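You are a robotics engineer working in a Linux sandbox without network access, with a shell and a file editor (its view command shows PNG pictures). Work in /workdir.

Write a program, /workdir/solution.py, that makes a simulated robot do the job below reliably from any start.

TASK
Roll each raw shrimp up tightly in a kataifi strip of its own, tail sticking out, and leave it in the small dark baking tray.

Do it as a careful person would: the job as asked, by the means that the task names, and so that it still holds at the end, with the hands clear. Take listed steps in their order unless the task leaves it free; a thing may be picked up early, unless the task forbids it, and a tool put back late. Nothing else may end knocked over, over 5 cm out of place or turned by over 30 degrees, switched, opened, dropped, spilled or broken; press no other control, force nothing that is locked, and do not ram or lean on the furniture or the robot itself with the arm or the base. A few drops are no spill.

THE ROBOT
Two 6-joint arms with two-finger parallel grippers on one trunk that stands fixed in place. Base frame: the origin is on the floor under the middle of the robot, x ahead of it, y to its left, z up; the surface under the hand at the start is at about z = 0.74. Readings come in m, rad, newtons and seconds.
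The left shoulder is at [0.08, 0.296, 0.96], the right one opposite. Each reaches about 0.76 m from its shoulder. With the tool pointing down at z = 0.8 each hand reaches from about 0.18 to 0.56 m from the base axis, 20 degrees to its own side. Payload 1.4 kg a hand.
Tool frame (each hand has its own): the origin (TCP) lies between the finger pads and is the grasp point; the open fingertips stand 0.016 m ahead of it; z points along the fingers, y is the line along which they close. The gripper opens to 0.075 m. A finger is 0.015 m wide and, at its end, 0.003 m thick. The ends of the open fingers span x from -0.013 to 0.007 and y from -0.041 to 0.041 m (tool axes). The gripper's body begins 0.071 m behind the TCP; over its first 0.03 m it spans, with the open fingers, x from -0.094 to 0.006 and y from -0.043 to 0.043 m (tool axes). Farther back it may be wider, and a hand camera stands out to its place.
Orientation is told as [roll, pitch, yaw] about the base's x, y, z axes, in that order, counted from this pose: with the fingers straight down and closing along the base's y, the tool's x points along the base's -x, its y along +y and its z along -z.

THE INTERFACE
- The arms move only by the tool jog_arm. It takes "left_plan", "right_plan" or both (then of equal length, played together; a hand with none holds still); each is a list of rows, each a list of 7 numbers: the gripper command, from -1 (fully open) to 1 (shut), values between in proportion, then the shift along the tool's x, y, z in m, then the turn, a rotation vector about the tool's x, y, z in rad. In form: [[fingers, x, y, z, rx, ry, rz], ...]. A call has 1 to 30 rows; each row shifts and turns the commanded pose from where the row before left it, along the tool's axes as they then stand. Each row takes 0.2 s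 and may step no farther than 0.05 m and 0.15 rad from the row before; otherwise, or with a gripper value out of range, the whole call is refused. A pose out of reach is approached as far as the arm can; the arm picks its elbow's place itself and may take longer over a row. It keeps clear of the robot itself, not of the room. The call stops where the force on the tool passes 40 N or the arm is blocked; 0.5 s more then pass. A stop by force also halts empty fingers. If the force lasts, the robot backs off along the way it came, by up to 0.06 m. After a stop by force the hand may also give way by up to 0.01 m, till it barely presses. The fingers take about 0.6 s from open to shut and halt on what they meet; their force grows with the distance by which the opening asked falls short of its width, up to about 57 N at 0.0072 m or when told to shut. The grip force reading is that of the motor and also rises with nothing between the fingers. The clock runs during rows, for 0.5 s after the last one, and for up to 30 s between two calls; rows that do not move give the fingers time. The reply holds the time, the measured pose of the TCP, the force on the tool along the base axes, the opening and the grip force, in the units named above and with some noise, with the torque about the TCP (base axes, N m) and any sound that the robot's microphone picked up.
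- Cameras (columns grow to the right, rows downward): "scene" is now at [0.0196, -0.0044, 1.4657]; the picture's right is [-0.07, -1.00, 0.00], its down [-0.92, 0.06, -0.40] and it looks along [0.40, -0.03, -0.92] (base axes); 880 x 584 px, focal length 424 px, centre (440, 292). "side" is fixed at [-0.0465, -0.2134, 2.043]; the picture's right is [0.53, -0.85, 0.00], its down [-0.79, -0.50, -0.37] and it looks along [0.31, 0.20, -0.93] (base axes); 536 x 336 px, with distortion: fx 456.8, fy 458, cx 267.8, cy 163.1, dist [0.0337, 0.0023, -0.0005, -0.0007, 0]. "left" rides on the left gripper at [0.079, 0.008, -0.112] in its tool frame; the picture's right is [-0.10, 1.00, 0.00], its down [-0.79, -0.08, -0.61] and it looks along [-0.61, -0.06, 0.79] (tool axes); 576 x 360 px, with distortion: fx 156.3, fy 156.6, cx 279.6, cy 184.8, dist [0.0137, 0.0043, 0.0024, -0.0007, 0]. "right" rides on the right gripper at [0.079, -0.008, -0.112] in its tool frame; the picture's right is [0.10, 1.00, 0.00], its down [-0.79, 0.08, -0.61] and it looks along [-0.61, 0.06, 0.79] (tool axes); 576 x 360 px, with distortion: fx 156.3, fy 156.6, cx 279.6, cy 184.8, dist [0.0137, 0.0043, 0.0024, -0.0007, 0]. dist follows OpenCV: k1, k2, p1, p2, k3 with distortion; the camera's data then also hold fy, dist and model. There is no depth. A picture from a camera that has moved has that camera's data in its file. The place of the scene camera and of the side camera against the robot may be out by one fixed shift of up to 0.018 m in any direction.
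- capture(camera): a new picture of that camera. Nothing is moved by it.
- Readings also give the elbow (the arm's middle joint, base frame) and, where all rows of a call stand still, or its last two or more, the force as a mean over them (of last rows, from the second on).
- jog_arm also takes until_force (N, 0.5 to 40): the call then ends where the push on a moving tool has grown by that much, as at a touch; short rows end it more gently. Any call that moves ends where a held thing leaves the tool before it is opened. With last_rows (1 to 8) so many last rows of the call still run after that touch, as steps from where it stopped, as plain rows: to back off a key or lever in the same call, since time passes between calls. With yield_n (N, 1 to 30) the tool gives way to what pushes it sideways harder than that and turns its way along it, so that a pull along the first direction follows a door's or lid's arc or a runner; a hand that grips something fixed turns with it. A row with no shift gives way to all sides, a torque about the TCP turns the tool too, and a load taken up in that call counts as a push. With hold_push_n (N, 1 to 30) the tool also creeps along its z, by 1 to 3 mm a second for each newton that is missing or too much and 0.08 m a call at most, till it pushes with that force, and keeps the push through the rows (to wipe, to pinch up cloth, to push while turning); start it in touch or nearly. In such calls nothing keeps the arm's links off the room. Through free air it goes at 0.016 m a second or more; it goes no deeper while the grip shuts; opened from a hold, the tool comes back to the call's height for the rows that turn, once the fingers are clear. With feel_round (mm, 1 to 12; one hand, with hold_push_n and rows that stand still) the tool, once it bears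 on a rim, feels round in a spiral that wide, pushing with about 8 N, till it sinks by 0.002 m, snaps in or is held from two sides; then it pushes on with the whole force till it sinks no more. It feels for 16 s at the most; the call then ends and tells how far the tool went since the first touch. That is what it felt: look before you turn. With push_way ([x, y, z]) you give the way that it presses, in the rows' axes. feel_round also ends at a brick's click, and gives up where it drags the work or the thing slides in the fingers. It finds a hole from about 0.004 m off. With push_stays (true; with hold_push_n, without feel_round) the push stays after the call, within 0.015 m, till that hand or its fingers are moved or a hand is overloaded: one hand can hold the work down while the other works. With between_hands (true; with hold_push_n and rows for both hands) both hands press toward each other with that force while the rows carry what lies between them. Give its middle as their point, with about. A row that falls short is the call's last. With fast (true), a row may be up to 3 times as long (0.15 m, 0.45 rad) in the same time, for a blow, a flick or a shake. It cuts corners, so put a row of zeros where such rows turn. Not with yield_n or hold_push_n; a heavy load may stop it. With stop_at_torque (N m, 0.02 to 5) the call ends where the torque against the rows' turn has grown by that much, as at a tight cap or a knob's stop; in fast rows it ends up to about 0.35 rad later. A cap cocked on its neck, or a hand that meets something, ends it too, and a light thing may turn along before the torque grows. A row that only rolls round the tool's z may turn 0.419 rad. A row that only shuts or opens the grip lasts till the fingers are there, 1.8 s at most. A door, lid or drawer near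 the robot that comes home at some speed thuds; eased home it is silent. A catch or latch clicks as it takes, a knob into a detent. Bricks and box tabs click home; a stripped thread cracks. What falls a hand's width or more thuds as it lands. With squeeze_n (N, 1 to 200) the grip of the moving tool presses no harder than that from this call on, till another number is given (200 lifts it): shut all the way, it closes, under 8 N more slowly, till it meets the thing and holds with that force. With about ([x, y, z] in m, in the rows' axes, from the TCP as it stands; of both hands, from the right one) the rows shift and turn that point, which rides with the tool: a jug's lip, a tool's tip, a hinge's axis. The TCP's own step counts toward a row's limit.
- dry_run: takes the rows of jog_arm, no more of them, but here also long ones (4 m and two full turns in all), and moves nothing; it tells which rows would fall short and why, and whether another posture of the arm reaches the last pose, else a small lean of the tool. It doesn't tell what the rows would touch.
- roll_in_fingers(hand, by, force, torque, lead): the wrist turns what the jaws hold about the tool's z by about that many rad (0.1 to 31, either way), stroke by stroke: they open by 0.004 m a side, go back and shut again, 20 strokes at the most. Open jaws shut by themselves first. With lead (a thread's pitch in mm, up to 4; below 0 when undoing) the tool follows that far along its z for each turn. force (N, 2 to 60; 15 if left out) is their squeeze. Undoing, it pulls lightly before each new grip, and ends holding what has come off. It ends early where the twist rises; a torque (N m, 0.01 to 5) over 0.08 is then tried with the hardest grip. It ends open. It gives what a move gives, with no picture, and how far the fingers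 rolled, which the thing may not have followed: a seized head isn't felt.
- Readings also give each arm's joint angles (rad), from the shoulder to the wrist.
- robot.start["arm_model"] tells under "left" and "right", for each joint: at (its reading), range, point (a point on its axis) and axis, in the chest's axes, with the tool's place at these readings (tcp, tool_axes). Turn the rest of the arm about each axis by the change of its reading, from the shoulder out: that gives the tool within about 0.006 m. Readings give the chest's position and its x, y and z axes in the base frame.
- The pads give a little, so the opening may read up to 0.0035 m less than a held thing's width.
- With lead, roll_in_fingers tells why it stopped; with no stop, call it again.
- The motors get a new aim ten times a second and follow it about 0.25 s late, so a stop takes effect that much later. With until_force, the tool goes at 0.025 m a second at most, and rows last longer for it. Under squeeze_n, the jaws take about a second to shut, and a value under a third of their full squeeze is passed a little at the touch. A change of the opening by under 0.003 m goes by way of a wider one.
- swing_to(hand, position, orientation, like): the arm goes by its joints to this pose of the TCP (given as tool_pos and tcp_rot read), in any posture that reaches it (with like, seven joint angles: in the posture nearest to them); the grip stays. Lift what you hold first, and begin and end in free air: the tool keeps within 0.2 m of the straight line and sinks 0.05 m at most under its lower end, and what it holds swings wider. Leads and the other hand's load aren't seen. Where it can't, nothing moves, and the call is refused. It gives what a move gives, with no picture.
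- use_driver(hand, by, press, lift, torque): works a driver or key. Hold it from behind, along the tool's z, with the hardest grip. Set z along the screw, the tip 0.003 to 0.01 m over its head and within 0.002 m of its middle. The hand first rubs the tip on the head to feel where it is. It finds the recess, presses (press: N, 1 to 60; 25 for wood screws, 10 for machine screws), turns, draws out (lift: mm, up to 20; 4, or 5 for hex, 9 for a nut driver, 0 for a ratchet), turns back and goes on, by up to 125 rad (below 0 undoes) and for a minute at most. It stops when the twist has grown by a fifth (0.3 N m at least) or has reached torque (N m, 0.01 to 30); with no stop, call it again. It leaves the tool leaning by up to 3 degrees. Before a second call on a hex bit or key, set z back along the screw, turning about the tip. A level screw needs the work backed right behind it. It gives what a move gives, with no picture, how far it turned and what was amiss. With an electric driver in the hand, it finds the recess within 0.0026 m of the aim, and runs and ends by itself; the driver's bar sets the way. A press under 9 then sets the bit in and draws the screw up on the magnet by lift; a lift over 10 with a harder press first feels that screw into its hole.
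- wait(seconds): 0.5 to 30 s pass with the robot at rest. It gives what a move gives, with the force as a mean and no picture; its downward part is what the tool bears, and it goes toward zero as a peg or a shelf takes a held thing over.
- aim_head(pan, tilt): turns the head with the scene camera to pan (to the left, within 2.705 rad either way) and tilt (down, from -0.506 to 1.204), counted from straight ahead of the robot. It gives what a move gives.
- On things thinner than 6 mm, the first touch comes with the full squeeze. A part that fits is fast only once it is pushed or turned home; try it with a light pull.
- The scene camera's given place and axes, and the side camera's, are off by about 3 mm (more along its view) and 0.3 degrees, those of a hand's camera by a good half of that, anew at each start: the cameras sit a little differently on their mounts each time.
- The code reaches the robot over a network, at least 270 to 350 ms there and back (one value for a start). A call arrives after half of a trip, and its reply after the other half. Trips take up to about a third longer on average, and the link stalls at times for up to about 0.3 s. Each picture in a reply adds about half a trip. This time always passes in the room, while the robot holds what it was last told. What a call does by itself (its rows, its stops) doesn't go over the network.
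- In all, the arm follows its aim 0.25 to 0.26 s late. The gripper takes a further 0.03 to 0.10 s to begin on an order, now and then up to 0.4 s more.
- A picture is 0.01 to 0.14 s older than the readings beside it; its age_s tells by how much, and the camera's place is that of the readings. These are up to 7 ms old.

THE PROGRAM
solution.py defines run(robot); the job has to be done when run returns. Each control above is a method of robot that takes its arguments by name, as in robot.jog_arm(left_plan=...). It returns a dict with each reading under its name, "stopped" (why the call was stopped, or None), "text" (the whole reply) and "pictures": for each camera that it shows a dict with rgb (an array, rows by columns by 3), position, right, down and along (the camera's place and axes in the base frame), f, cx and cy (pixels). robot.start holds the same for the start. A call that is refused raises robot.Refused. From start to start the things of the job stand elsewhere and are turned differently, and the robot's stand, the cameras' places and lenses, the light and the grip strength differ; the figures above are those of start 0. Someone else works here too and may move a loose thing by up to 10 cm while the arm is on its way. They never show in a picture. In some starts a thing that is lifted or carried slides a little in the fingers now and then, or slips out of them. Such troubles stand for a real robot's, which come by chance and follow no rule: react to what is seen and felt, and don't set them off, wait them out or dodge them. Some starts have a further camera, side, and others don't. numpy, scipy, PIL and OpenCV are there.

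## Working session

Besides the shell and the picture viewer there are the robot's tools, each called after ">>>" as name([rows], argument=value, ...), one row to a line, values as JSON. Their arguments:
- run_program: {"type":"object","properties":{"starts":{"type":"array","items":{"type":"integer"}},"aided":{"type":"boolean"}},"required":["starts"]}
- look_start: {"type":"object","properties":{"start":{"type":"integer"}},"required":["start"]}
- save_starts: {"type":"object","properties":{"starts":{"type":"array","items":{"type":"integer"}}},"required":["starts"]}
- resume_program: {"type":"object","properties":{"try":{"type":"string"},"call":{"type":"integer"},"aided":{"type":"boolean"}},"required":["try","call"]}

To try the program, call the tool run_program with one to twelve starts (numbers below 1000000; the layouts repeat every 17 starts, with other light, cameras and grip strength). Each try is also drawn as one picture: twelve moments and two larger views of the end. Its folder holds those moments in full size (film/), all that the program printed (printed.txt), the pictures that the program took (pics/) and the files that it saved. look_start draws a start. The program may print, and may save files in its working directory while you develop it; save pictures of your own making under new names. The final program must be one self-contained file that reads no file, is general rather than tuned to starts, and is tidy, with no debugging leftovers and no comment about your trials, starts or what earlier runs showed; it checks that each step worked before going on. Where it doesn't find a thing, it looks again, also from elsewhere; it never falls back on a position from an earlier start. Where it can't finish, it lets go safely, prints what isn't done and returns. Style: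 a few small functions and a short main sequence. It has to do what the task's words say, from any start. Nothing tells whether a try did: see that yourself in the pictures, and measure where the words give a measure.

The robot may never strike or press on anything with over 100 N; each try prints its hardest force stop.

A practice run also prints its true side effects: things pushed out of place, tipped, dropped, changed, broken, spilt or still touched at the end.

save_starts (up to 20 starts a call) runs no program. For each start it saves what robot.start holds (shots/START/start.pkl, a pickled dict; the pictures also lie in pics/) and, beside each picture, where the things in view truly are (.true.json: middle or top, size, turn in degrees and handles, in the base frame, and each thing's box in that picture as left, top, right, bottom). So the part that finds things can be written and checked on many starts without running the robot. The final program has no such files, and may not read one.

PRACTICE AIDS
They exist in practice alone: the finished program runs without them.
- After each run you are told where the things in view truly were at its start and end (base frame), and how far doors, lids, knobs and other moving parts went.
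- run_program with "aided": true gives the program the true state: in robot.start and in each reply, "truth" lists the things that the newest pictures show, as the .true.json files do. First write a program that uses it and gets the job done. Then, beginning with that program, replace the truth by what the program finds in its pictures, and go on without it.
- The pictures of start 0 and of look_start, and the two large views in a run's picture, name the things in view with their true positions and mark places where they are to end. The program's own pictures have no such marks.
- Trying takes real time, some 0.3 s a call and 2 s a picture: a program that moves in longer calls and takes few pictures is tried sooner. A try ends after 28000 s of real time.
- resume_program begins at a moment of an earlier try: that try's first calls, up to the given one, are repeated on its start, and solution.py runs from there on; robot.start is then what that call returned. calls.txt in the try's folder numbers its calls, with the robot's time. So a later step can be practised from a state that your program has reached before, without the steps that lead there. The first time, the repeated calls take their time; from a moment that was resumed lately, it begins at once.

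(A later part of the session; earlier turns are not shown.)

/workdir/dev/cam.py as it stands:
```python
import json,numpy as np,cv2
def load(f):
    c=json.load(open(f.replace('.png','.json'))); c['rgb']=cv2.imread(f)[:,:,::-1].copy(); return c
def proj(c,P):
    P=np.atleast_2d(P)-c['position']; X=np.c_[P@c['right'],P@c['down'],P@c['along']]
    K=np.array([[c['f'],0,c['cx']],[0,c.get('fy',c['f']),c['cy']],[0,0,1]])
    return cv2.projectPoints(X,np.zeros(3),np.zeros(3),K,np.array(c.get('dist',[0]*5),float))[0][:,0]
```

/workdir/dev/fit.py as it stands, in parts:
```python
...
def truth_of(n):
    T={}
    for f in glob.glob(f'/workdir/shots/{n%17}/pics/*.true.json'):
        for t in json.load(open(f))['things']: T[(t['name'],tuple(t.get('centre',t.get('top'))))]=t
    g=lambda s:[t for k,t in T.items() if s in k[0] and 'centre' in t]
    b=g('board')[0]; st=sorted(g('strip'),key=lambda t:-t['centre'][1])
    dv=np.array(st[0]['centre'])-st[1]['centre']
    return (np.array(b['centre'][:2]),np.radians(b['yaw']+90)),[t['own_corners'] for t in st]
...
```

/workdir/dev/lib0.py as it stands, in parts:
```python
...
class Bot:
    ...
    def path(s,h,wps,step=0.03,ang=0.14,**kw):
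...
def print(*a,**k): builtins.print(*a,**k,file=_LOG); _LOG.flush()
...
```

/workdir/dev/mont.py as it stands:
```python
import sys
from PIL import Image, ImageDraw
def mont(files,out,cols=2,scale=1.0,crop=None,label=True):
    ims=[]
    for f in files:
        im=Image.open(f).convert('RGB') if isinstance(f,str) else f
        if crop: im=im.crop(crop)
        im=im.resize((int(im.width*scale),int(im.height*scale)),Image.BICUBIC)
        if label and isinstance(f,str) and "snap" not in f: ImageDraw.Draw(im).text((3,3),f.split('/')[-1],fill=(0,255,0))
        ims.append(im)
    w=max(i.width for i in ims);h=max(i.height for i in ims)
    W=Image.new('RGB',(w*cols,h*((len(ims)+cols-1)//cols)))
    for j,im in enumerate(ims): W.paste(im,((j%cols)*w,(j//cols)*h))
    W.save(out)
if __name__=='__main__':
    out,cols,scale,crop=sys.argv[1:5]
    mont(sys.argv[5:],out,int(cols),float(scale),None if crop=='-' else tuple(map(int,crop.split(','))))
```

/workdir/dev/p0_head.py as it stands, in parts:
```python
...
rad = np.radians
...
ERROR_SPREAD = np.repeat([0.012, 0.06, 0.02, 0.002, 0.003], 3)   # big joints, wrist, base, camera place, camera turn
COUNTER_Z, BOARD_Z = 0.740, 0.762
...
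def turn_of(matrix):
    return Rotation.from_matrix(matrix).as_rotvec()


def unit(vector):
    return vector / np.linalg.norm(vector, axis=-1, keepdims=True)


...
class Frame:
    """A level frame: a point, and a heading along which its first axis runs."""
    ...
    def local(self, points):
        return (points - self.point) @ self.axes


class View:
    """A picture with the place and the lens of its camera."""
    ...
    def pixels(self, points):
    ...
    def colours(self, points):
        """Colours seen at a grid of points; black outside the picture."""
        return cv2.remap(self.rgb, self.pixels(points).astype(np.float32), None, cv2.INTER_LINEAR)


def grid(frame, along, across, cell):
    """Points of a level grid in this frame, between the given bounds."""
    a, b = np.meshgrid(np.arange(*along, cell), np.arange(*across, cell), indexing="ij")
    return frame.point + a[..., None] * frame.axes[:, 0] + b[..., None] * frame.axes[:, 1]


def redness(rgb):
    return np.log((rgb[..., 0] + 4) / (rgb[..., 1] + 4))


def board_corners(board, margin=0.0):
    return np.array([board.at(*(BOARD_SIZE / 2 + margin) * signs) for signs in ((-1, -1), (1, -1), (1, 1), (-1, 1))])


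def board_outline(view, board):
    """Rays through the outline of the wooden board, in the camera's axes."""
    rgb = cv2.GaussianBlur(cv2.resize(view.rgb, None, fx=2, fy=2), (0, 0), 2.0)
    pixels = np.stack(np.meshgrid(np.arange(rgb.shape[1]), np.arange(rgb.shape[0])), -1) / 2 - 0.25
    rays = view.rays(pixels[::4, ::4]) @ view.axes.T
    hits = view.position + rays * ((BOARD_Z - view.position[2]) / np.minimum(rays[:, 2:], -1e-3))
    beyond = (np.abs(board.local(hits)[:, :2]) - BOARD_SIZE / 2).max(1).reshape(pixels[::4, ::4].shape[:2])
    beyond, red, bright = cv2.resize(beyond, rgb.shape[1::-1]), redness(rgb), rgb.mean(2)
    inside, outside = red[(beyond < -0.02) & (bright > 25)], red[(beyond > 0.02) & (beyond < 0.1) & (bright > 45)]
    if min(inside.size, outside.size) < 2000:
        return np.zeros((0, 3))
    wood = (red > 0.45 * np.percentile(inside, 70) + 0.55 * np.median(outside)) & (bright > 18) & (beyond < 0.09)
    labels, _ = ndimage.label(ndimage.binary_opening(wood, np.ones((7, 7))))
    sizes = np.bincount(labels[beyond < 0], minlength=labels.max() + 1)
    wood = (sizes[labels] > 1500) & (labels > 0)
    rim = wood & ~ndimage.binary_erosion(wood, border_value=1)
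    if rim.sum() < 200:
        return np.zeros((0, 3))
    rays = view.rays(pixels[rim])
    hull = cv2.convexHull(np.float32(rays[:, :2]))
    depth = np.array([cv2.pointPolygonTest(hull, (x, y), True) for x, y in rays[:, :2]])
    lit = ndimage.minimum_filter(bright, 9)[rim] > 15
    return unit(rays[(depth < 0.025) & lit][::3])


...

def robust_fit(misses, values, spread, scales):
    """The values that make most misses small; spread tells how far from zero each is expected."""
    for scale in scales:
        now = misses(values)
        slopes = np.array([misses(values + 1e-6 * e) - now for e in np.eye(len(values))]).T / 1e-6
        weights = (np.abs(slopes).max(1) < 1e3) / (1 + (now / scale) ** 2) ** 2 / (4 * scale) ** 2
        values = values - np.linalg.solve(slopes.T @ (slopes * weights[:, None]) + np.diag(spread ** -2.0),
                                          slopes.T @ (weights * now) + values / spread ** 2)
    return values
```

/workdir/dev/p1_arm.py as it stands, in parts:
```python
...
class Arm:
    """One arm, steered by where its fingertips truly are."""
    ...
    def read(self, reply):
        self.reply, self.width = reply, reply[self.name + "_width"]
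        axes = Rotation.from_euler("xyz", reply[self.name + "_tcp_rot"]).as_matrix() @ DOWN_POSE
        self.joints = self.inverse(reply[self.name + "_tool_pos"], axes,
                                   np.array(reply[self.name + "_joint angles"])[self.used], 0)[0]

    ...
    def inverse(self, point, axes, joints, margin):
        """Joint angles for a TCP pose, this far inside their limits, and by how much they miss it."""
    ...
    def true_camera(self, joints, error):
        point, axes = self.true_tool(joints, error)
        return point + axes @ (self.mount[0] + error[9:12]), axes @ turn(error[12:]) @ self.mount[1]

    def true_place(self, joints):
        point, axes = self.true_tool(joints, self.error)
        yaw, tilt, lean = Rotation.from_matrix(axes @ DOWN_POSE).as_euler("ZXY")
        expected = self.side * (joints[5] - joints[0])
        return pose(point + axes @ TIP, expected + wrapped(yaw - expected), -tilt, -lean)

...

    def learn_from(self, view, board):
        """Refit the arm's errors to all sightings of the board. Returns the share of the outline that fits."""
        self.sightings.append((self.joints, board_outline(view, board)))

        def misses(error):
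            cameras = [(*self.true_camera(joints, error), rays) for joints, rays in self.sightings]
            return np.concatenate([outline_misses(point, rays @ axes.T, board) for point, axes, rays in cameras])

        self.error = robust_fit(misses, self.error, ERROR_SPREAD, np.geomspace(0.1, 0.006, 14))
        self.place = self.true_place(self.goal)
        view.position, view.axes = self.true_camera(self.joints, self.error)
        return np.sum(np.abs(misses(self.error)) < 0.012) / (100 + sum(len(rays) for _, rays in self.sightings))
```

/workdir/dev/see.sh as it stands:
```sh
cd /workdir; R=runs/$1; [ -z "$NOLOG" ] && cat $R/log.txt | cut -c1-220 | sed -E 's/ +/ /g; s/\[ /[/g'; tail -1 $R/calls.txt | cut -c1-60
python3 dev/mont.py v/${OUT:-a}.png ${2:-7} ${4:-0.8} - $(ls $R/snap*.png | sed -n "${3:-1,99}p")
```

```bash
cd /workdir; sh dev/see.sh 014_start15 9 1,36 0.65; head -22 runs/014_start13/log.txt | cut -c1-200; head -16 runs/014_start12/log.txt | cut -c1-200;  head -14 runs/014_start4/log.txt | cut -c1-200
```

```text
cal left 0.89 [-0.3 0.3 0.9 2.7 2.1 0.4] [14. -4.3 5.2 -0.5 -0.2 -2.3]
touch 0 15 free 10.6 at 2.4 [-2.3, 3.2, 21.7]
touch -30 15 free 9.8 at 4.9 [-5.7, 3.2, 13.8]
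touch 0 0 free 10.1 at 0.9 [1.6, -3.2, 16.3]
touch 20 15 free 10.2 at 3.9 [1.4, 2.8, 19.7]
pick 0 0 10
1 picked t73 w20.9 e [1.2 0.9 -0.8] F [0 0 0] ends [0 0 -1] [231 0 1]
2 laid t88 w33.9 e [-0.4 -1.1 0.1] F [2 -2 -2] shr [58 -1 13] y0 t1 ends [0 0 -1] [231 0 1]
3 raised t98 w23.9 e [0.4 -1.8 -0.4] F [0 0 -4] shr [58 -1 13] y0 t1 ends [1 0 8] [231 0 1]
4 shut t102 w2.0 e [2.6 -2.3 2.4] F [0 2 2] shr [58 -1 13] y0 t1 ends [4 -1 13] [231 0 1]
5 95 t106 w2.0 e [2.4 -1.9 1.6] F [-3 2 0] shr [59 -1 13] y0 t4 ends [42 -1 51] [231 0 1]
6 215 t112 w2.0 e [-1. -1. 4.5] F [-4 2 6] shr [58 -1 12] y1 t1 ends [66 -1 37] [231 0 1]
7 folded t116 w12.0 e [-0.1 -2.2 1.9] F [-2 1 -1] shr [58 -1 13] y1 t1 ends [75 -2 33] [230 0 1]
kappa 0.3
8 grip-14 t124 w25.0 e [2.4 -0.9 0.5] F [-1 0 1] shr [58 -1 12] y0 t1 ends [71 -3 12] [231 0 1]
9 turn29 t130 w25.0 e [3.2 -1.4 2.6] F [0 1 3] shr [64 -1 15] y0 t35 ends [73 -4 5] [230 0 1]
10 grip-29 t138 w25.0 e [2.5 -0.7 1.7] F [-2 1 0] shr [61 -2 13] y1 t6 ends [77 -4 11] [230 0 1]
11 turn29 t144 w24.8 e [2.5 -2.4 3. ] F [6 -3 7] shr [68 -2 14] y2 t52 ends [75 -3 5] [229 0 1]
12 grip-29 t153 w24.8 e [3.3 -0.8 1.6] F [-2 2 1] shr [67 -1 13] y3 t39 ends [77 -2 5] [229 0 1]
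13 turn29 t158 w25.4 e [5.4 -3.2 3.7] F [-2 2 7] shr [76 -3 16] y1 t84 ends [78 -1 3] [228 0 1]
14 grip-29 t167 w24.1 e [2.6 -2.1 2.9] F [0 1 2] shr [72 -2 14] y3 t47 ends [80 -1 4] [228 0 1]
15 turn29 t172 w24.7 e [7.6 -3.6 6.2] F [1 2 12] shr [82 -3 16] y0 t90 ends [80 -1 4] [228 0 1]
16 grip-29 t180 w24.4 e [-0.6 1.6 2.1] F [-4 1 7] shr [69 -3 12] y0 t2 ends [84 -1 12] [228 0 1]
17 turn29 t185 w24.4 e [3.1 -1.5 3.3] F [-3 2 5] shr [79 -4 14] y1 t44 ends [89 -1 4] [228 0 1]
18 grip-29 t193 w26.5 e [0.9 0.4 1.9] F [-3 2 3] shr [76 -4 14] y-4 t21 ends [87 -2 6] [228 0 1]
19 turn29 t198 w25.0 e [5.6 -3.1 4. ] F [-2 1 7] shr [87 -5 15] y-2 t67 ends [85 -4 4] [228 0 1]
20 grip-29 t207 w27.2 e [1.3 0.4 2.4] F [-1 0 2] shr [80 -7 12] y-7 t2 ends [93 -7 11] [228 0 1]
21 turn29 t212 w26.9 e [1.3 -0.4 3.9] F [-4 2 6] shr [86 -6 14] y-2 t50 ends [95 -7 4] [228 0 1]
22 grip-29 t220 w24.3 e [0.9 0.4 1.7] F [-1 1 2] shr [85 -8 13] y0 t4 ends [102 -7 12] [229 0 1]
23 turn29 t226 w24.7 e [3.2 -2.5 4.5] F [2 -1 10] shr [91 -9 14] y5 t54 ends [104 -7 3] [229 0 1]
24 grip-29 t234 w23.7 e [3.1 -0. 2.6] F [-1 1 2] shr [91 -9 13] y2 t53 ends [108 -7 4] [229 0 1]
25 turn29 t239 w24.1 e [5.8 -2.7 4.2] F [-2 2 8] shr [99 -9 14] y1 t98 ends [108 -6 2] [229 0 1]
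26 grip-29 t248 w23.1 e [3. -0.6 2.2] F [-1 2 2] shr [95 -10 13] y0 t55 ends [110 -7 4] [229 -1 1]
27 turn29 t253 w23.7 e [5.9 -3.4 4.6] F [0 2 10] shr [104 -11 15] y0 t101 ends [111 -6 3] [228 -1 1]
28 grip-29 t262 w23.7 e [-0.9 2.2 1.4] F [-5 3 10] shr [93 -10 13] y-5 t37 ends [110 -7 4] [229 -1 1]
29 turn26 t267 w24.4 e [1.4 -1.1 6.6] F [-2 2 10] shr [102 -11 16] y0 t83 ends [112 -7 3] [229 -1 1]
30 grip-29 t275 w23.7 e [2.9 -0.1 1.8] F [-2 1 0] shr [99 -13 17] y-5 t67 ends [115 -8 4] [231 -1 1]
31 turn26 t280 w23.4 e [3.1 -2.5 6.3] F [-2 1 10] shr [108 -13 21] y-5 t117 ends [116 -9 3] [231 0 1]
32 grip-29 t288 w25.4 e [3.5 -0.6 2.6] F [-1 1 3] shr [106 -14 15] y-4 t90 ends [118 -10 5] [232 -1 1]
33 turn26 t294 w25.6 e [4.4 -2.5 5.4] F [-2 2 9] shr [113 -13 16] y0 t138 ends [117 -9 3] [231 0 1]
34 grip-29 t302 w25.4 e [0.2 2.3 0.8] F [-6 4 5] shr [107 -13 12] y-6 t77 ends [116 -8 4] [232 -1 1]
35 turn26 t307 w24.7 e [4.5 -0.7 4.8] F [-3 2 7] shr [117 -14 14] y0 t116 ends [116 -8 4] [232 -1 1]
36 end t314 w49.7 e [1.4 0.6 -1.5] F [1 1 -1] shr [106 -15 13] y-3 t75 ends [116 -8 4] [232 -1 1]
143 314.4 s capture
cal left 0.75 [-0.3  0.3  0.4 -5.5 -0.4  1.8] [-12.5   1.2  13.2  -0.2  -0.2  -0.1]
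STOP left stopped in row 8 (left hand): the force on the tool passed its limit at 43 N (the readings are from after the stop); the commanded pose is now the measured one []
touch 0 15 free 9.3  at 8.7 [1.3, -0.9, 8.8]
STOP left stopped in row 6 (left hand): the force on the tool passed its limit at 40 N (the readings are from after the stop); the commanded pose is now the measured one []
touch -30 15 free 9.8  at 9.8 [-1.2, 1.2, -1.3]
touch 0 0 free 7.6  at 2.0 [-3.1, -2.7, 30.4]
touch 20 15 free 11.6  at 6.7 [7.7, 0.3, 33.1]
pick 0 0 10
1 picked t72 w27.9 e [5.9 2.6 2.3] F [ 0 -2 17]  ends [0 0 1] [231   0  -1]
2 laid t84 w34.1 e [-0.6  0.8 -2.4] F [ 0  1 -2]  ends [0 0 1] [231   0  -1]
3 down t91 w20.0 e [ 0.6 -0.7  8.7] F [-1 -2 20]  ends [0 0 1] [231   0  -1]
4 shut t96 w2.1 e [-8.2 -1.4 10. ] F [ 0  0 17]  ends [7 0 1] [231  -1  -1]
5 95 t104 w2.0 e [ 0.3  1.1 -1.1] F [ 3 -1  0]  ends [135   4 111] [231  -1  -1]
STOP left None ["left hand out of reach, approached as far as the arm can: row 5 (row 5: the arm would meet the robot's body; short by 0.004 m and 0.017 rad)"]
6 215 t114 w1.8 e [0. 0. 0.] F [-15   4  23]  ends [176  37  10] [217   1   1]
7 folded t118 w11.4 e [-28.2  31.4  13.1] F [ 2 -1 -1]  ends [198  44  10] [221  -6   2]
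kappa 1.0
STOP left None ["left hand out of reach, approached as far as the arm can: row 2 (row 2: the arm would meet the robot's body; short by 0.019 m and 0.105 rad)"]
STOP left None ["left hand out of reach, approached as far as the arm can: row 1 (row 1: the arm would meet the robot's body; short by 0.006 m and 0.035 rad)"]
8 grip-14 t124 w14.7 e [-2.7 -1.5  1.4] F [2 2 6]  ends [230  36 -11] [217  -9  -8]
STOP left None ["left hand out of reach, approached as far as the arm can: row 1 (row 1: the arm would meet the robot's body; short by 0.006 m and 0.052 rad)"]
9 turn29 t125 w14.7 e [0. 0. 0.] F [2 0 5]  ends [231  36 -11] [216  -9  -8]
cal left 0.85 [-0.2 -0.2  0.8 -1.6 -0.3  1.4] [-1.5  5.4  5.  -0.9 -1.1 -3.6]
touch 0 15 free 9.0  at 1.2 [-2.1, 2.0, 29.4]
STOP left stopped in row 7 (left hand): the force on the tool passed its limit at 40 N (the readings are from after the stop); the commanded pose is now the measured one []
touch -30 15 free 9.4  at 7.7 [-1.8, 1.1, -0.2]
touch 0 0 free 8.9  at 1.3 [-2.5, -2.1, 26.4]
touch 20 15 free 8.6  at 4.6 [4.7, 1.4, 24.2]
pick 0 0 10
1 picked t69 w20.8 e [ 0.4  2.7 -0.6] F [ 0 -1 -1]  ends [ 0  0 -1] [231   0   1]
2 laid t83 w34.0 e [-0.7 -0.3 -0.9] F [ 0  0 -3]  shr [42 -2 13] y3 t49 ends [ 2 -2 -1] [232   0   1]
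3 raised t93 w24.0 e [ 1.9 -5.7  1.4] F [0 1 3]  shr [43 -2 13] y3 t49 ends [11 -4  4] [232   0   1]
4 shut t97 w4.2 e [ 8.5 -9.1  4.3] F [0 0 2]  shr [43 -2 13] y4 t49 ends [18 -3  1] [232   0   1]
5 95 t102 w4.0 e [ 1.3 -0.9 -0.2] F [-2  0  2]  shr [52 -1 13] y4 t84 ends [28  5 17] [232   0   1]
6 215 t108 w4.0 e [ 2.1 -0.7 -1.6] F [-4  1  1]  shr [55 -2 13] y9 t91 ends [32  5 24] [232   0   1]
7 folded t112 w12.0 e [ 0.5 -2.  -2.9] F [-1  0 -3]  shr [52 -2 13] y9 t77 ends [19  2  2] [232   0   1]
kappa 1.0
8 grip-14 t121 w20.8 e [-7.1  1.7 -2. ] F [-5  1 12]  shr [42 -3 13] y0 t47 ends [17  1  0] [232   0   1]
cal left 0.86 [-0.1 -0.1  0.1  0.9  1.4  3.6] [ 3.5 -1.1  0.3 -0.4  0.1 -1.7]
touch 0 15 free 9.8  at 0.7 [-1.0, 0.7, 22.0]
touch -30 15 free 10.1  at 3.3 [-6.5, 1.5, 16.5]
touch 0 0 free 9.7  at -1.0 [0.4, -0.5, 13.9]
touch 20 15 free 8.7  at 1.9 [2.1, 1.4, 18.7]
pick 0 0 10
1 picked t70 w20.5 e [-1.2 -1.4 -1. ] F [0 1 1]  ends [0 0 1] [230   0  -1]
2 laid t82 w33.4 e [-0.1 -0.3 -1.3] F [-1  0 -2]  shr [59  0 13] y1 t1 ends [0 0 1] [230   0  -1]
3 down t90 w19.8 e [-0.6  0.5  4. ] F [ 4 -3 11]  shr [59  0 13] y1 t1 ends [0 0 1] [230   0  -1]
4 shut t94 w2.7 e [-2.5  1.1  5.6] F [ 3 -4  7]  shr [59  0 13] y1 t1 ends [13  2 12] [230   0  -1]
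5 95 t98 w2.7 e [ 3.2  0.5 -1.1] F [ 4 -1  0]  shr [60  0 12] y1 t4 ends [58 -2 49] [230   0  -1]
6 215 t102 w2.3 e [-3.5  1.4  2.7] F [-2  3  5]  shr [60  0 12] y0 t0 ends [73  0 30] [230   0  -1]
7 folded t106 w12.5 e [ 0.3  0.5 -1.7] F [ 0  0 -2]  shr [59  0 13] y0 t1 ends [73  1 34] [230   0  -1]
kappa 0.3
```

View /workdir/v/a.png

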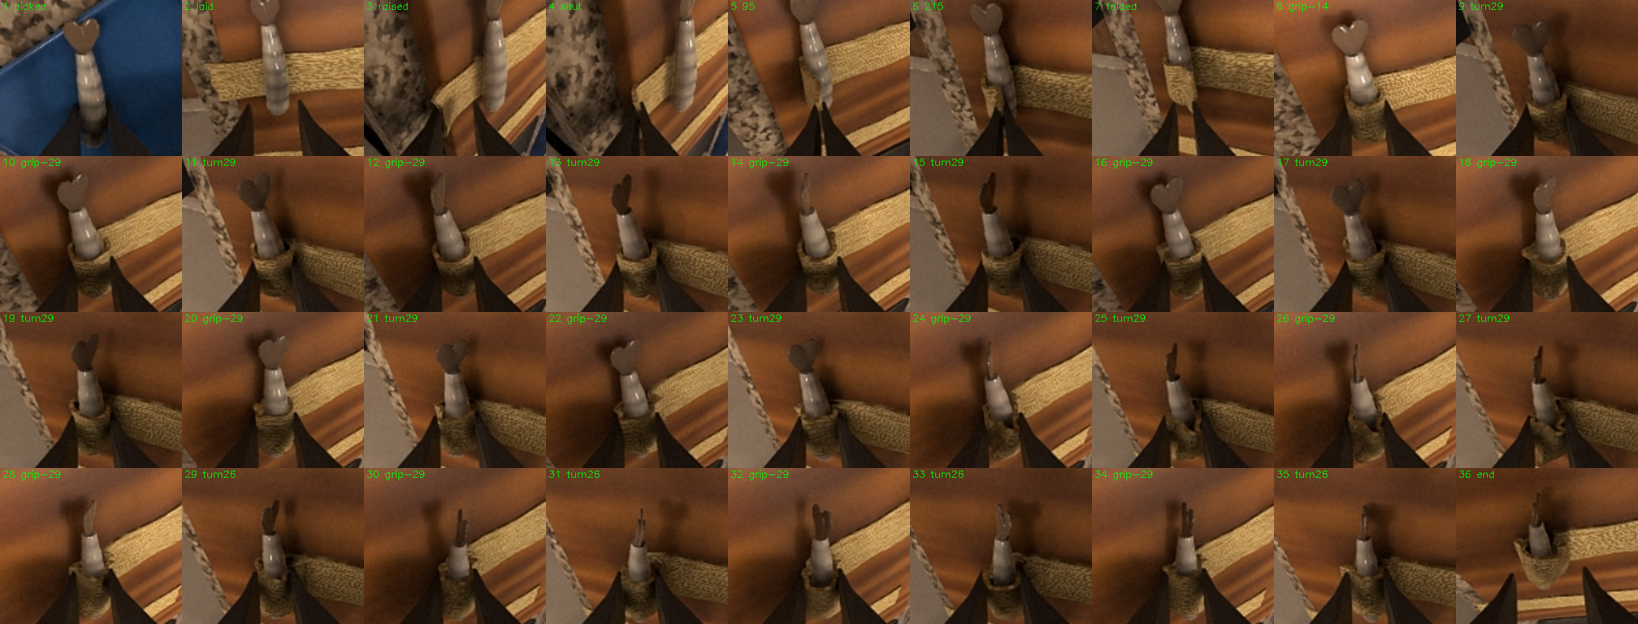

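```bash
cd /workdir; R=runs/014_start15; ls $R/pics | grep left.png | wc -l; python3 - <<'EOF'
import glob,sys; sys.path.insert(0,'dev')
from mont import mont
f=sorted(glob.glob('runs/014_start15/pics/*left.png'))[5:]
mont([f[i-1] for i in (6,7,8,9,15,16,27,36)],'v/a.png',4,5,(240,95,320,185),label=False)
EOF
```

```text
41
```

View /workdir/v/a.png

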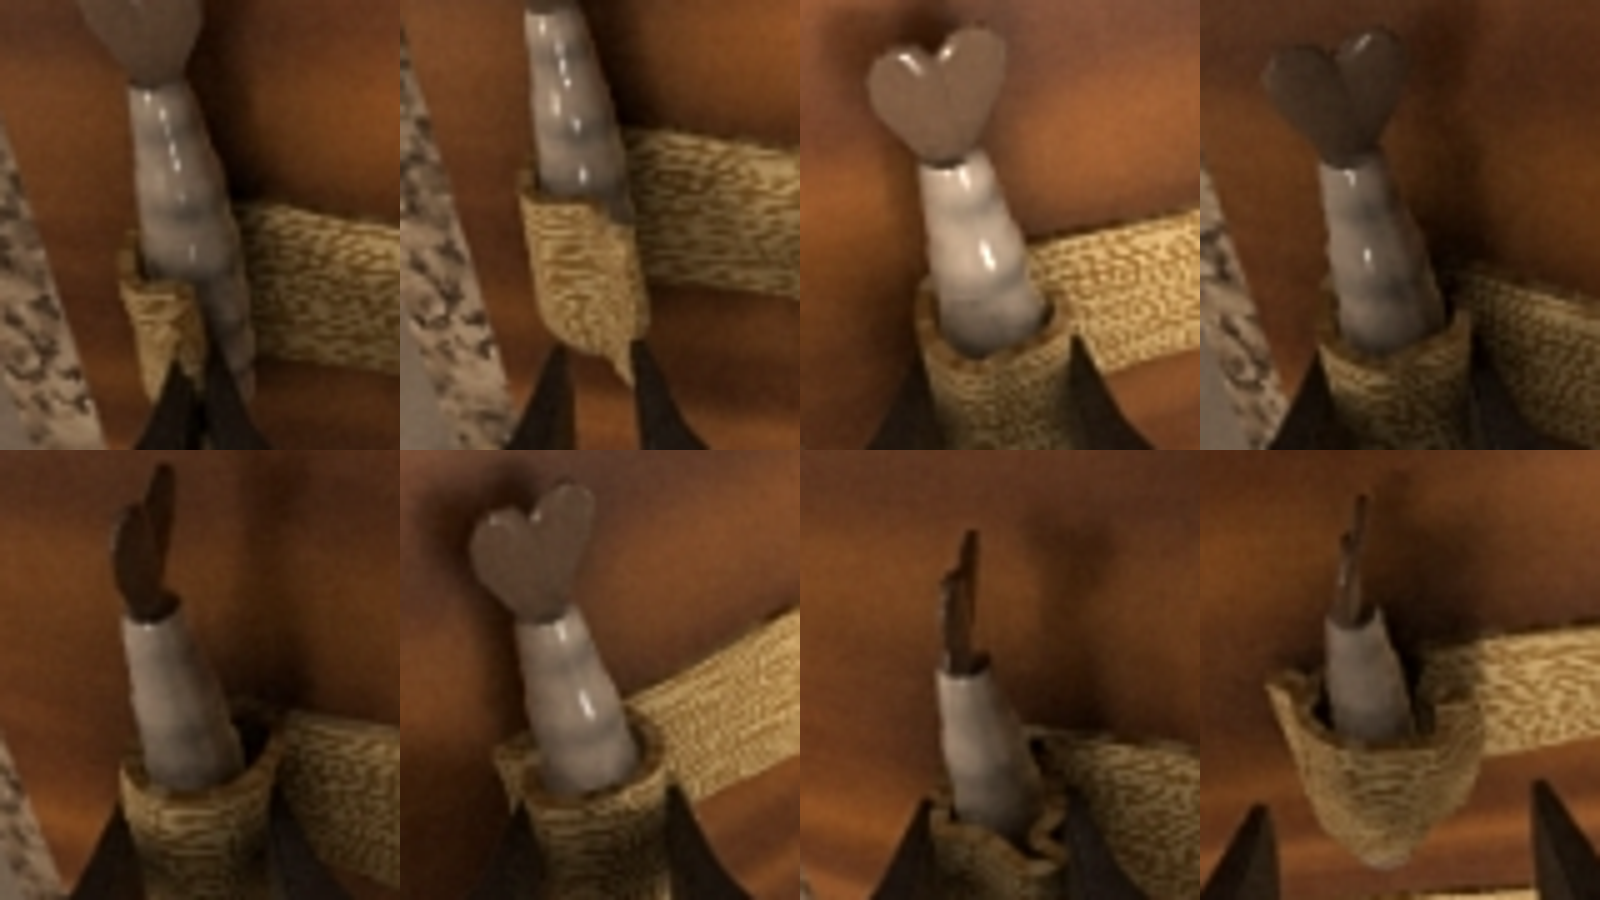

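```bash
cd /workdir; cat > dev/cal5.py <<'EOF'
import sys,pickle,glob,numpy as np; sys.path.insert(0,'/workdir/dev')
from mont import mont; from PIL import Image; from cam import load; from fit import truth_of
exec(open('/workdir/dev/p0_head.py').read()); exec(open('/workdir/dev/p1_arm.py').read())
class Rb: pass
ims=[]
for run in sys.argv[1:]:
    n=int(run.split('start')[1]); rb=Rb(); rb.start=pickle.load(open(f'shots/{n%17}/start.pkl','rb')); rb.start['pictures']['left']=load(f'runs/{run}/pics/000_left.png') if n<17 else rb.start['pictures']['left']
    a=Arm(rb,'left'); (bc,by),_=truth_of(n); board=Frame([*bc,BOARD_Z],by); V=[]
    for f in sorted(glob.glob(f'runs/{run}/pics/*left.png'))[1:5]:
        v=View(load(f)); ax=v.axes@a.mount[1].T; a.joints=a.inverse(v.position-ax@a.mount[0],ax,np.array([.5,.6,1.5,.9,1.5,-1]),0)[0]; v.position,v.axes=a.true_camera(a.joints,a.error); sh=a.learn_from(v,board); V.append(v)
        print(run,'%.2f'%sh,np.degrees(a.error[:6]).round(1),(a.error[6:12]*1000).round(1))
    for v,(q,ry) in zip(V,a.sightings):
        v.position,v.axes=a.true_camera(q,a.error); im=v.rgb.astype(np.uint8); k=board_corners(board)
        for j in range(4): cv2.polylines(im,[v.pixels(np.linspace(k[j],k[j-1],30)).astype(np.int32)],False,(0,255,0),1)
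        for p in v.pixels(v.position+ry@v.axes.T).round().astype(int): cv2.circle(im,tuple(map(int,p)),1,(255,0,255),-1)
        ims.append(Image.fromarray(im[:280,60:500]))
mont(ims,'v/a.png',4,0.9)
EOF
python3 dev/cal5.py 014_start13 014_start12
```

```text
014_start13 0.77 [-0.1 -0.2 -0.2 -2.9 -0.7  1.8] [ 1.5  0.1 10.8 -0.   0.  -0.1]
014_start13 0.86 [-0.5  0.2  0.6 -6.7 -0.3  1.4] [-21.3   2.2   9.8  -0.7  -0.4  -2. ]
014_start13 0.73 [-0.5  0.   0.2 -5.  -0.2  1.2] [-13.1  -1.2  11.2  -0.1   0.2   0.2]
014_start13 0.75 [-0.3  0.3  0.4 -5.5 -0.4  1.7] [-12.5   1.2  13.2  -0.2  -0.2  -0. ]
014_start12 0.78 [-0.1 -0.1 -0.1 -0.8 -0.   1.4] [-2.4  5.   6.7  0.  -0.  -0.1]
014_start12 0.87 [-0.2  0.   0.3 -2.1 -0.3  1.4] [-8.2  7.4  4.1 -0.5 -0.6 -1.8]
014_start12 0.75 [-0.1 -0.2  0.1 -0.1 -0.4  1.3] [ 4.5  4.9  6.1 -0.3 -0.5 -1. ]
014_start12 0.85 [-0.2 -0.2  0.8 -1.6 -0.3  1.4] [-1.5  5.4  5.  -0.9 -1.1 -3.6]
```

View /workdir/v/a.png

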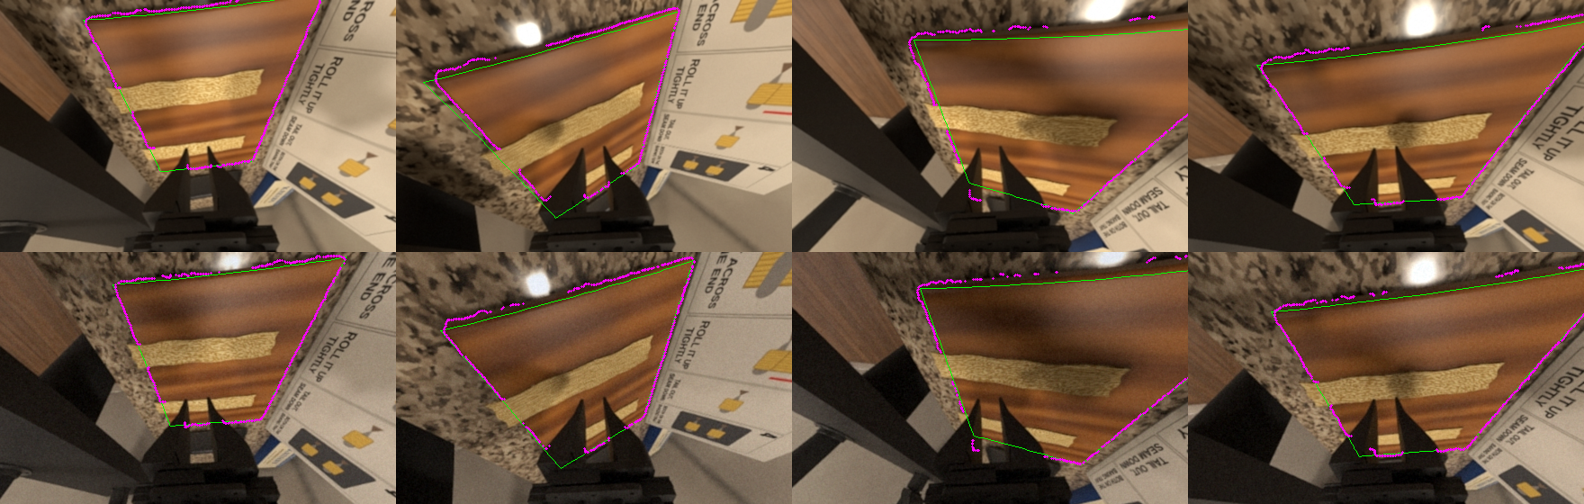

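```bash
cd /workdir; python3 - <<'EOF'
s=open('dev/p0_head.py').read()
a=s.index('def board_outline('); b=s.index('def robust_fit(')
s=s[:a]+'''def board_edges(view, board, reach):
    """Where the wood ends within reach of each side of the board: the sides' numbers, and rays in the camera's axes."""
    corners, sides, points = board_corners(board), [], []
    wood = view.colours(grid(board, (-0.1, 0.1), (-0.12, 0.12), 0.005)).reshape(-1, 3)
    ratio = np.exp(np.percentile(redness(wood[wood[:, 0] > 40]), 60) * 0.4)
    for side, (start, end) in enumerate(zip(corners, np.roll(corners, -1, 0))):
        frame = Frame(start, np.arctan2(*(end - start)[1::-1]))
        spots = grid(frame, (0.012, np.linalg.norm(end - start) - 0.012), (-reach - 0.008, reach + 0.008), 0.0005)[::8]
        rgb = ndimage.gaussian_filter1d(view.colours(spots), 1.5, axis=1)
        red = rgb[..., 0] - ratio * rgb[..., 1]
        inner, outer = (ndimage.uniform_filter1d(red, 8, axis=1, origin=o) for o in (-4, 3))
        rise = np.clip(inner, 0, None) - np.clip(outer, -5, None) * 1.5
        rise[:, :16] = rise[:, -16:] = 0
        rows, best = np.arange(len(red)), rise.argmax(1)
        high, low = inner[rows, best + 4], outer[rows, best - 4]
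        shares = (red[rows[:, None], best[:, None] + np.arange(-6, 7)] - low[:, None]) / np.maximum(high - low, 1)[:, None]
        found = spots[rows, best] + frame.axes[:, 1] * 0.0005 * (6.5 - np.clip(shares, 0, 1).sum(1))[:, None]
        lit = rgb[..., 1][rows[:, None], best[:, None] - np.arange(4, 16)].max(1) > 0.55 * rgb[rows, best + 6, 1]
        good = (rise[rows, best] > 10) & (high > 12) & (low < 0.35 * high) & (rgb[rows, best - 14].min(1) > 0)
        good &= lit & (frame.local(view.position)[1] > -0.004) & (redness(rgb[rows, best + 8]) > 1.5 * np.log(ratio))
        sides += [side] * good.sum()
        points += list(found[good])
    return np.array(sides, int), unit((np.reshape(points, (-1, 3)) - view.position) @ view.axes)


def edge_misses(position, axes, sides, rays, board):
    """The angles by which these rays of a camera pass their sides of the board."""
    corners = board_corners(board) - position
    return np.sum(rays @ axes.T * unit(np.cross(np.roll(corners, -1, 0), corners))[sides], axis=1)


'''+s[b:]
s=s.replace("weights = (np.abs(slopes).max(1) < 1e3) / (1 + (now / scale) ** 2) ** 2 / (4 * scale) ** 2","weights = 1 / (1 + (now / scale) ** 2) ** 2 / (3 * scale) ** 2")
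open('dev/p0_head.py','w').write(s)
s=open('dev/p1_arm.py').read()
a=s.index('    def learn_from(')
s=s[:a]+'''    def learn_from(self, view, board):
        """Refit the arm's errors to all its views of the board. Returns how many edge points of this view fit."""
        self.sightings.append((self.joints, view))
        for reach in (0.04, 0.02, 0.008, 0.006) if len(self.sightings) < 3 else (0.012, 0.006):
            edges = []
            for joints, seen in self.sightings:
                seen.position, seen.axes = self.true_camera(joints, self.error)
                edges.append((joints, board_edges(seen, board, reach)))

            def misses(error):
                return np.concatenate([edge_misses(*self.true_camera(j, error), *found, board) for j, found in edges])

            self.error = robust_fit(misses, self.error, ERROR_SPREAD, np.geomspace(reach * 3, reach / 2, 5) + 0.002)
        self.place = self.true_place(self.goal)
        view.position, view.axes = self.true_camera(self.joints, self.error)
        return np.sum(np.abs(edge_misses(view.position, view.axes, *edges[-1][1], board)) < 0.012)


'''
open('dev/p1_arm.py','w').write(s)
EOF
cat > dev/cal5.py <<'EOF'
import sys,pickle,glob,numpy as np; sys.path.insert(0,'/workdir/dev')
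from mont import mont; from PIL import Image; from cam import load; from fit import truth_of
exec(open('/workdir/dev/p0_head.py').read()); exec(open('/workdir/dev/p1_arm.py').read())
np.set_printoptions(precision=1,suppress=True,linewidth=200)
class Rb: pass
ims=[]
for run in sys.argv[1:]:
    run,name,k=run.split(':'); n=int(run.split('start')[1]); rb=Rb(); rb.start=pickle.load(open(f'shots/{n%17}/start.pkl','rb'))
    a=Arm(rb,name); (bc,by),_=truth_of(n); board=Frame([*bc,BOARD_Z],by); sh=[]
    for f in sorted(glob.glob(f'runs/{run}/pics/*{name}.png'))[1:1+int(k)]:
        v=View(load(f)); ax=v.axes@a.mount[1].T; a.joints=a.inverse(v.position-ax@a.mount[0],ax,np.array([.5,.6,1.5,.9,1.5,-1]),0)[0]; sh.append(int(a.learn_from(v,board)))
    print(run,name,sh,np.degrees(a.error[:6]),a.error[6:12]*1000,np.degrees(a.error[12:]))
    for q,v in a.sightings:
        v.position,v.axes=a.true_camera(q,a.error); im=v.rgb.astype(np.uint8); k=board_corners(board); sd,ry=board_edges(v,board,0.008); m=edge_misses(v.position,v.axes,sd,ry,board)*156
        print('     ',' '.join('%5.1f'%np.median(m[sd==i]) if (sd==i).sum()>5 else '  -  ' for i in range(4)),end=' |')
        for j in range(4): cv2.polylines(im,[v.pixels(np.linspace(k[j],k[j-1],30)).astype(np.int32)],False,(0,255,0),1)
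        for p in v.pixels(v.position+ry@v.axes.T).round().astype(int): cv2.circle(im,tuple(map(int,p)),1,(255,0,255),-1)
        ims.append(Image.fromarray(im[:280,60:500]))
    print()
mont(ims[:8],'v/a.png',4,0.9)
EOF
python3 dev/cal5.py 014_start13:left:4 014_start12:left:4 014_start15:left:4 014_start4:left:4 013_start13:left:10 013_start13:right:10 013_start10:left:6 013_start10:right:10 | sed -E 's/ +/ /g'
```

```text
014_start13 left [87, 28, 68, 93] [-0.1 0.2 0.2 -5. -0.4 1.7] [-10.6 0.4 11.6 -0.2 -0.3 -0.3] [-0. -0. 0.]
 - 0.8 - -0.1 | - -0.5 - 4.7 | - -0.0 - -2.8 | - -0.1 - 0.5 |
014_start12 left [91, 32, 61, 86] [-0.1 0.2 0.5 -1.1 -0.7 1.5] [ 2.2 -0. 10.2 -0.4 -0.6 -1.1] [-0. -0. 0.]
 - 0.2 - -0.2 | - -0.9 - 3.2 | - 0.4 - -2.8 | - -0.4 - 0.1 |
014_start15 left [68, 52, 83, 81] [-0.2 0. 0.3 2.9 2.2 0.2] [ 9.8 0.3 0.4 -0.4 -0.5 -1.8] [ 0. -0. 0.]
 - 0.2 - 0.5 | - -0.2 - 0.0 | - 0.5 - -0.4 | - -0.4 - 0.1 |
014_start4 left [35, 41, 64, 44] [-0.1 -0. 0.1 0.5 1.1 3.4] [ 2.7 -0.1 0.9 -0.3 -0.4 -1.4] [ 0. -0. -0.]
 - 0.1 - 0.3 | - 0.1 - 0.0 | - 0.4 - -0.8 | - -0.4 - -0.0 |
013_start13 left [88, 89, 30, 67, 61, 77, 88, 99, 87, 127] [-0.4 -0.3 0.4 -6.4 -0.2 1. ] [-22.3 -1.5 3.2 -0.5 -1.8 -4.8] [-0. -0.1 0. ]
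 - 0.3 - -0.2 | - -0.1 - 0.3 | - -0.6 - 0.2 | - 0.2 - -1.0 | - -0.6 - -0.2 | - 0.0 - 0.3 | - 0.5 - -1.3 | - -0.3 - -0.2 | - 0.1 0.0 - | - -0.1 -0.0 0.3 |
013_start13 right [77, 105, 33, 17, 27, 86, 70, 42, 58, 55] [-0.6 -0.1 0.6 4. -1.7 1.3] [18.8 -0.7 -5.2 -0.8 2.3 -5.8] [-0. -0. -0.]
 - -0.0 - 0.0 | - 0.0 - -0.4 | - -0.9 - 0.2 | - 0.6 - -0.5 | - -0.5 - -0.1 | - 0.2 - 0.7 | - 0.1 - -0.5 | - -1.0 - -0.2 | - -0.1 - 0.6 | - 0.3 - 0.1 |
013_start10 left [58, 80, 40, 88, 49, 56] [-0.3 0.2 0.4 2.1 -1.8 0.1] [14.4 1. -2.4 -0.3 0.2 -0.8] [-0. -0. -0.]
 - -0.0 - -0.8 | - -0.1 - -0.2 | - 0.2 - 0.7 | - 0.2 - -0.4 | - 0.3 - 0.6 | - -0.4 - 0.2 |
013_start10 right [33, 35, 18, 52, 27, 32, 45, 40, 26, 92] [-0.1 -0. 0.2 1.9 -1.4 -0.9] [12.6 -1.6 -0.5 -0.4 0.8 -0.9] [-0. -0. -0.]
 - 0.0 - - | - 0.0 - - | - -0.2 - 0.6 | - -0.0 - - | - 0.2 - -0.0 | - 0.0 - - | - 0.3 - - | - -1.0 - - | - -0.4 - -0.2 | -0.0 -0.7 - -0.2 |
```

View /workdir/v/a.png

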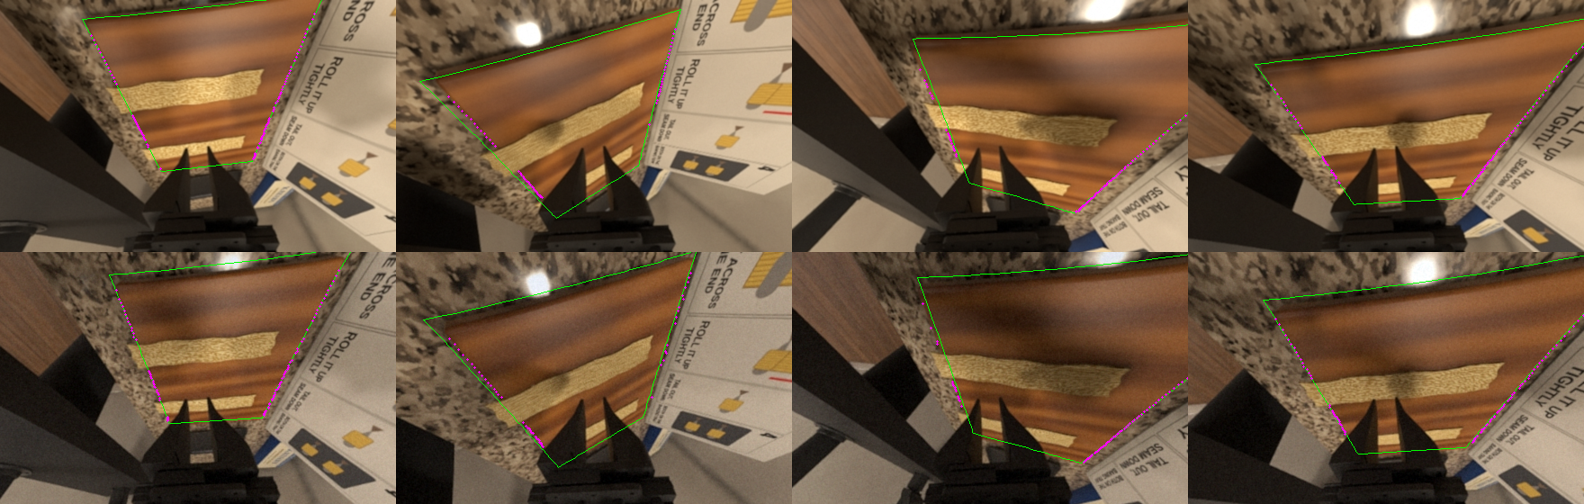

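```bash
cd /workdir; head -16 runs/014_start13/calls.txt | cut -c1-100; for f in $(ls runs/014_start13/pics/*left.json | head -5); do python3 -c "
import json,sys; c=json.load(open('$f')); print({k:v for k,v in c.items() if k in('age_s','position','time_s')})"; done
```

```text
1 3.1 s jog_arm
2 4.9 s jog_arm
3 6.4 s aim_head
4 6.7 s capture
5 10.7 s jog_arm
6 11.0 s capture
7 14.7 s jog_arm
8 15.0 s capture
9 19.4 s jog_arm
10 19.7 s capture
11 22.9 s jog_arm
12 23.2 s capture
13 25.8 s jog_arm
14 27.4 s jog_arm
15 30.7 s jog_arm
16 32.4 s jog_arm
{'position': [0.1752, 0.3098, 1.101], 'age_s': 0.045}
{'position': [0.3705, 0.2943, 0.9828], 'age_s': 0.041}
{'position': [0.3137, 0.301, 0.9046], 'age_s': 0.022}
{'position': [0.4161, 0.2941, 0.9165], 'age_s': 0.029}
{'position': [0.376, 0.2991, 0.8961], 'age_s': 0.019}
```

```bash
cd /workdir; cat > /tmp/t.py <<'EOF'
import sys,pickle,glob,numpy as np; sys.path.insert(0,'/workdir/dev')
from cam import load; from fit import truth_of,fit
exec(open('/workdir/dev/p0_head.py').read()); exec(open('/workdir/dev/p1_arm.py').read())
np.set_printoptions(precision=1,suppress=True,linewidth=200)
class Rb: pass
rb=Rb(); rb.start=pickle.load(open('shots/13/start.pkl','rb')); a=Arm(rb,'left'); (bc,by),st=truth_of(13); board=Frame([*bc,BOARD_Z],by)
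a.error=np.r_[rad([-0.4,-0.3,0.4,-6.4,-0.2,1.]),np.array([-22.3,-1.5,3.2,-0.5,-1.8,-4.8])/1000,0,0,0]
for run,k in(('014',4),('013',7)):
  for f in sorted(glob.glob(f'runs/{run}_start13/pics/*left.png'))[1:1+k]:
    c=load(f); v=View(c); ax=v.axes@a.mount[1].T; q=a.inverse(v.position-ax@a.mount[0],ax,np.array([.5,.6,1.5,.9,1.5,-1]),0)[0]; v.position,v.axes=a.true_camera(q,a.error)
    sd,ry=board_edges(v,board,0.012); m=edge_misses(v.position,v.axes,sd,ry,board)*156
    p,R,ni,C=fit(c,(bc,by),st,v.position,v.axes)
    print(run,np.degrees(q).round(0),' '.join('%5.1f'%np.median(m[sd==i]) if (sd==i).sum()>5 else '  -  ' for i in range(4)),'oldfit dp',(p-v.position)*1000,'dR',np.degrees(turn_of(R@v.axes.T)))
EOF
python3 /tmp/t.py
```

```text
014 [ 20.  11. 110.  54.  76. -71.]   -     0.6   -    -0.4 oldfit dp [3.1 2.5 1. ] dR [0.1 0.6 0.5]
014 [ 28.   1. 152.  -2.  89. -70.]   -    -0.5   -    -0.1 oldfit dp [3.9 2.7 3.8] dR [0.3 1.1 0.4]
014 [ 17.  40.  86.  75.  71. -77.]   -     0.6   -    -1.4 oldfit dp [ 2.   1.6 -1.8] dR [0.  0.1 0.3]
014 [ 19.  23. 117.  40.  76. -74.]   -     0.0   -    -0.3 oldfit dp [ 1.6  3.2 -0.2] dR [0.1 0.6 0.7]
013 [ 21.  11. 111.  53.  75. -71.]   -     0.6   -    -0.3 oldfit dp [2.3 2.  0.7] dR [0.2 0.4 0.3]
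013 [ 21.  18. 120.  37.  75. -71.]   -     0.2   -     0.1 oldfit dp [2.  2.3 0.5] dR [0.1 0.5 0.2]
013 [ 30.   1. 156. -15.  92. -67.]   -    -0.3   -     0.1 oldfit dp [3.2 2.6 3.8] dR [ 0.4  0.8 -0.1]
013 [ 18.  37.  95.  65.  70. -74.]   -     0.5   -    -1.2 oldfit dp [ 1.2  3.4 -1.4] dR [-0.1 -0.1 -0. ]
013 [ 31.   1. 156. -15.  93. -67.]   -    -0.3   -    -0.2 oldfit dp [3.3 3.2 3.4] dR [0.3 0.9 0.1]
013 [ 23.  11. 130.  24.  79. -69.]   -     0.3   -     0.3 oldfit dp [1.4 3.  0.7] dR [-0.   0.4  0.3]
013 [ 18.  36.  95.  64.  70. -74.]   -     0.8   -    -1.4 oldfit dp [ 1.7  3.1 -1.4] dR [-0.1 -0.2 -0. ]
```

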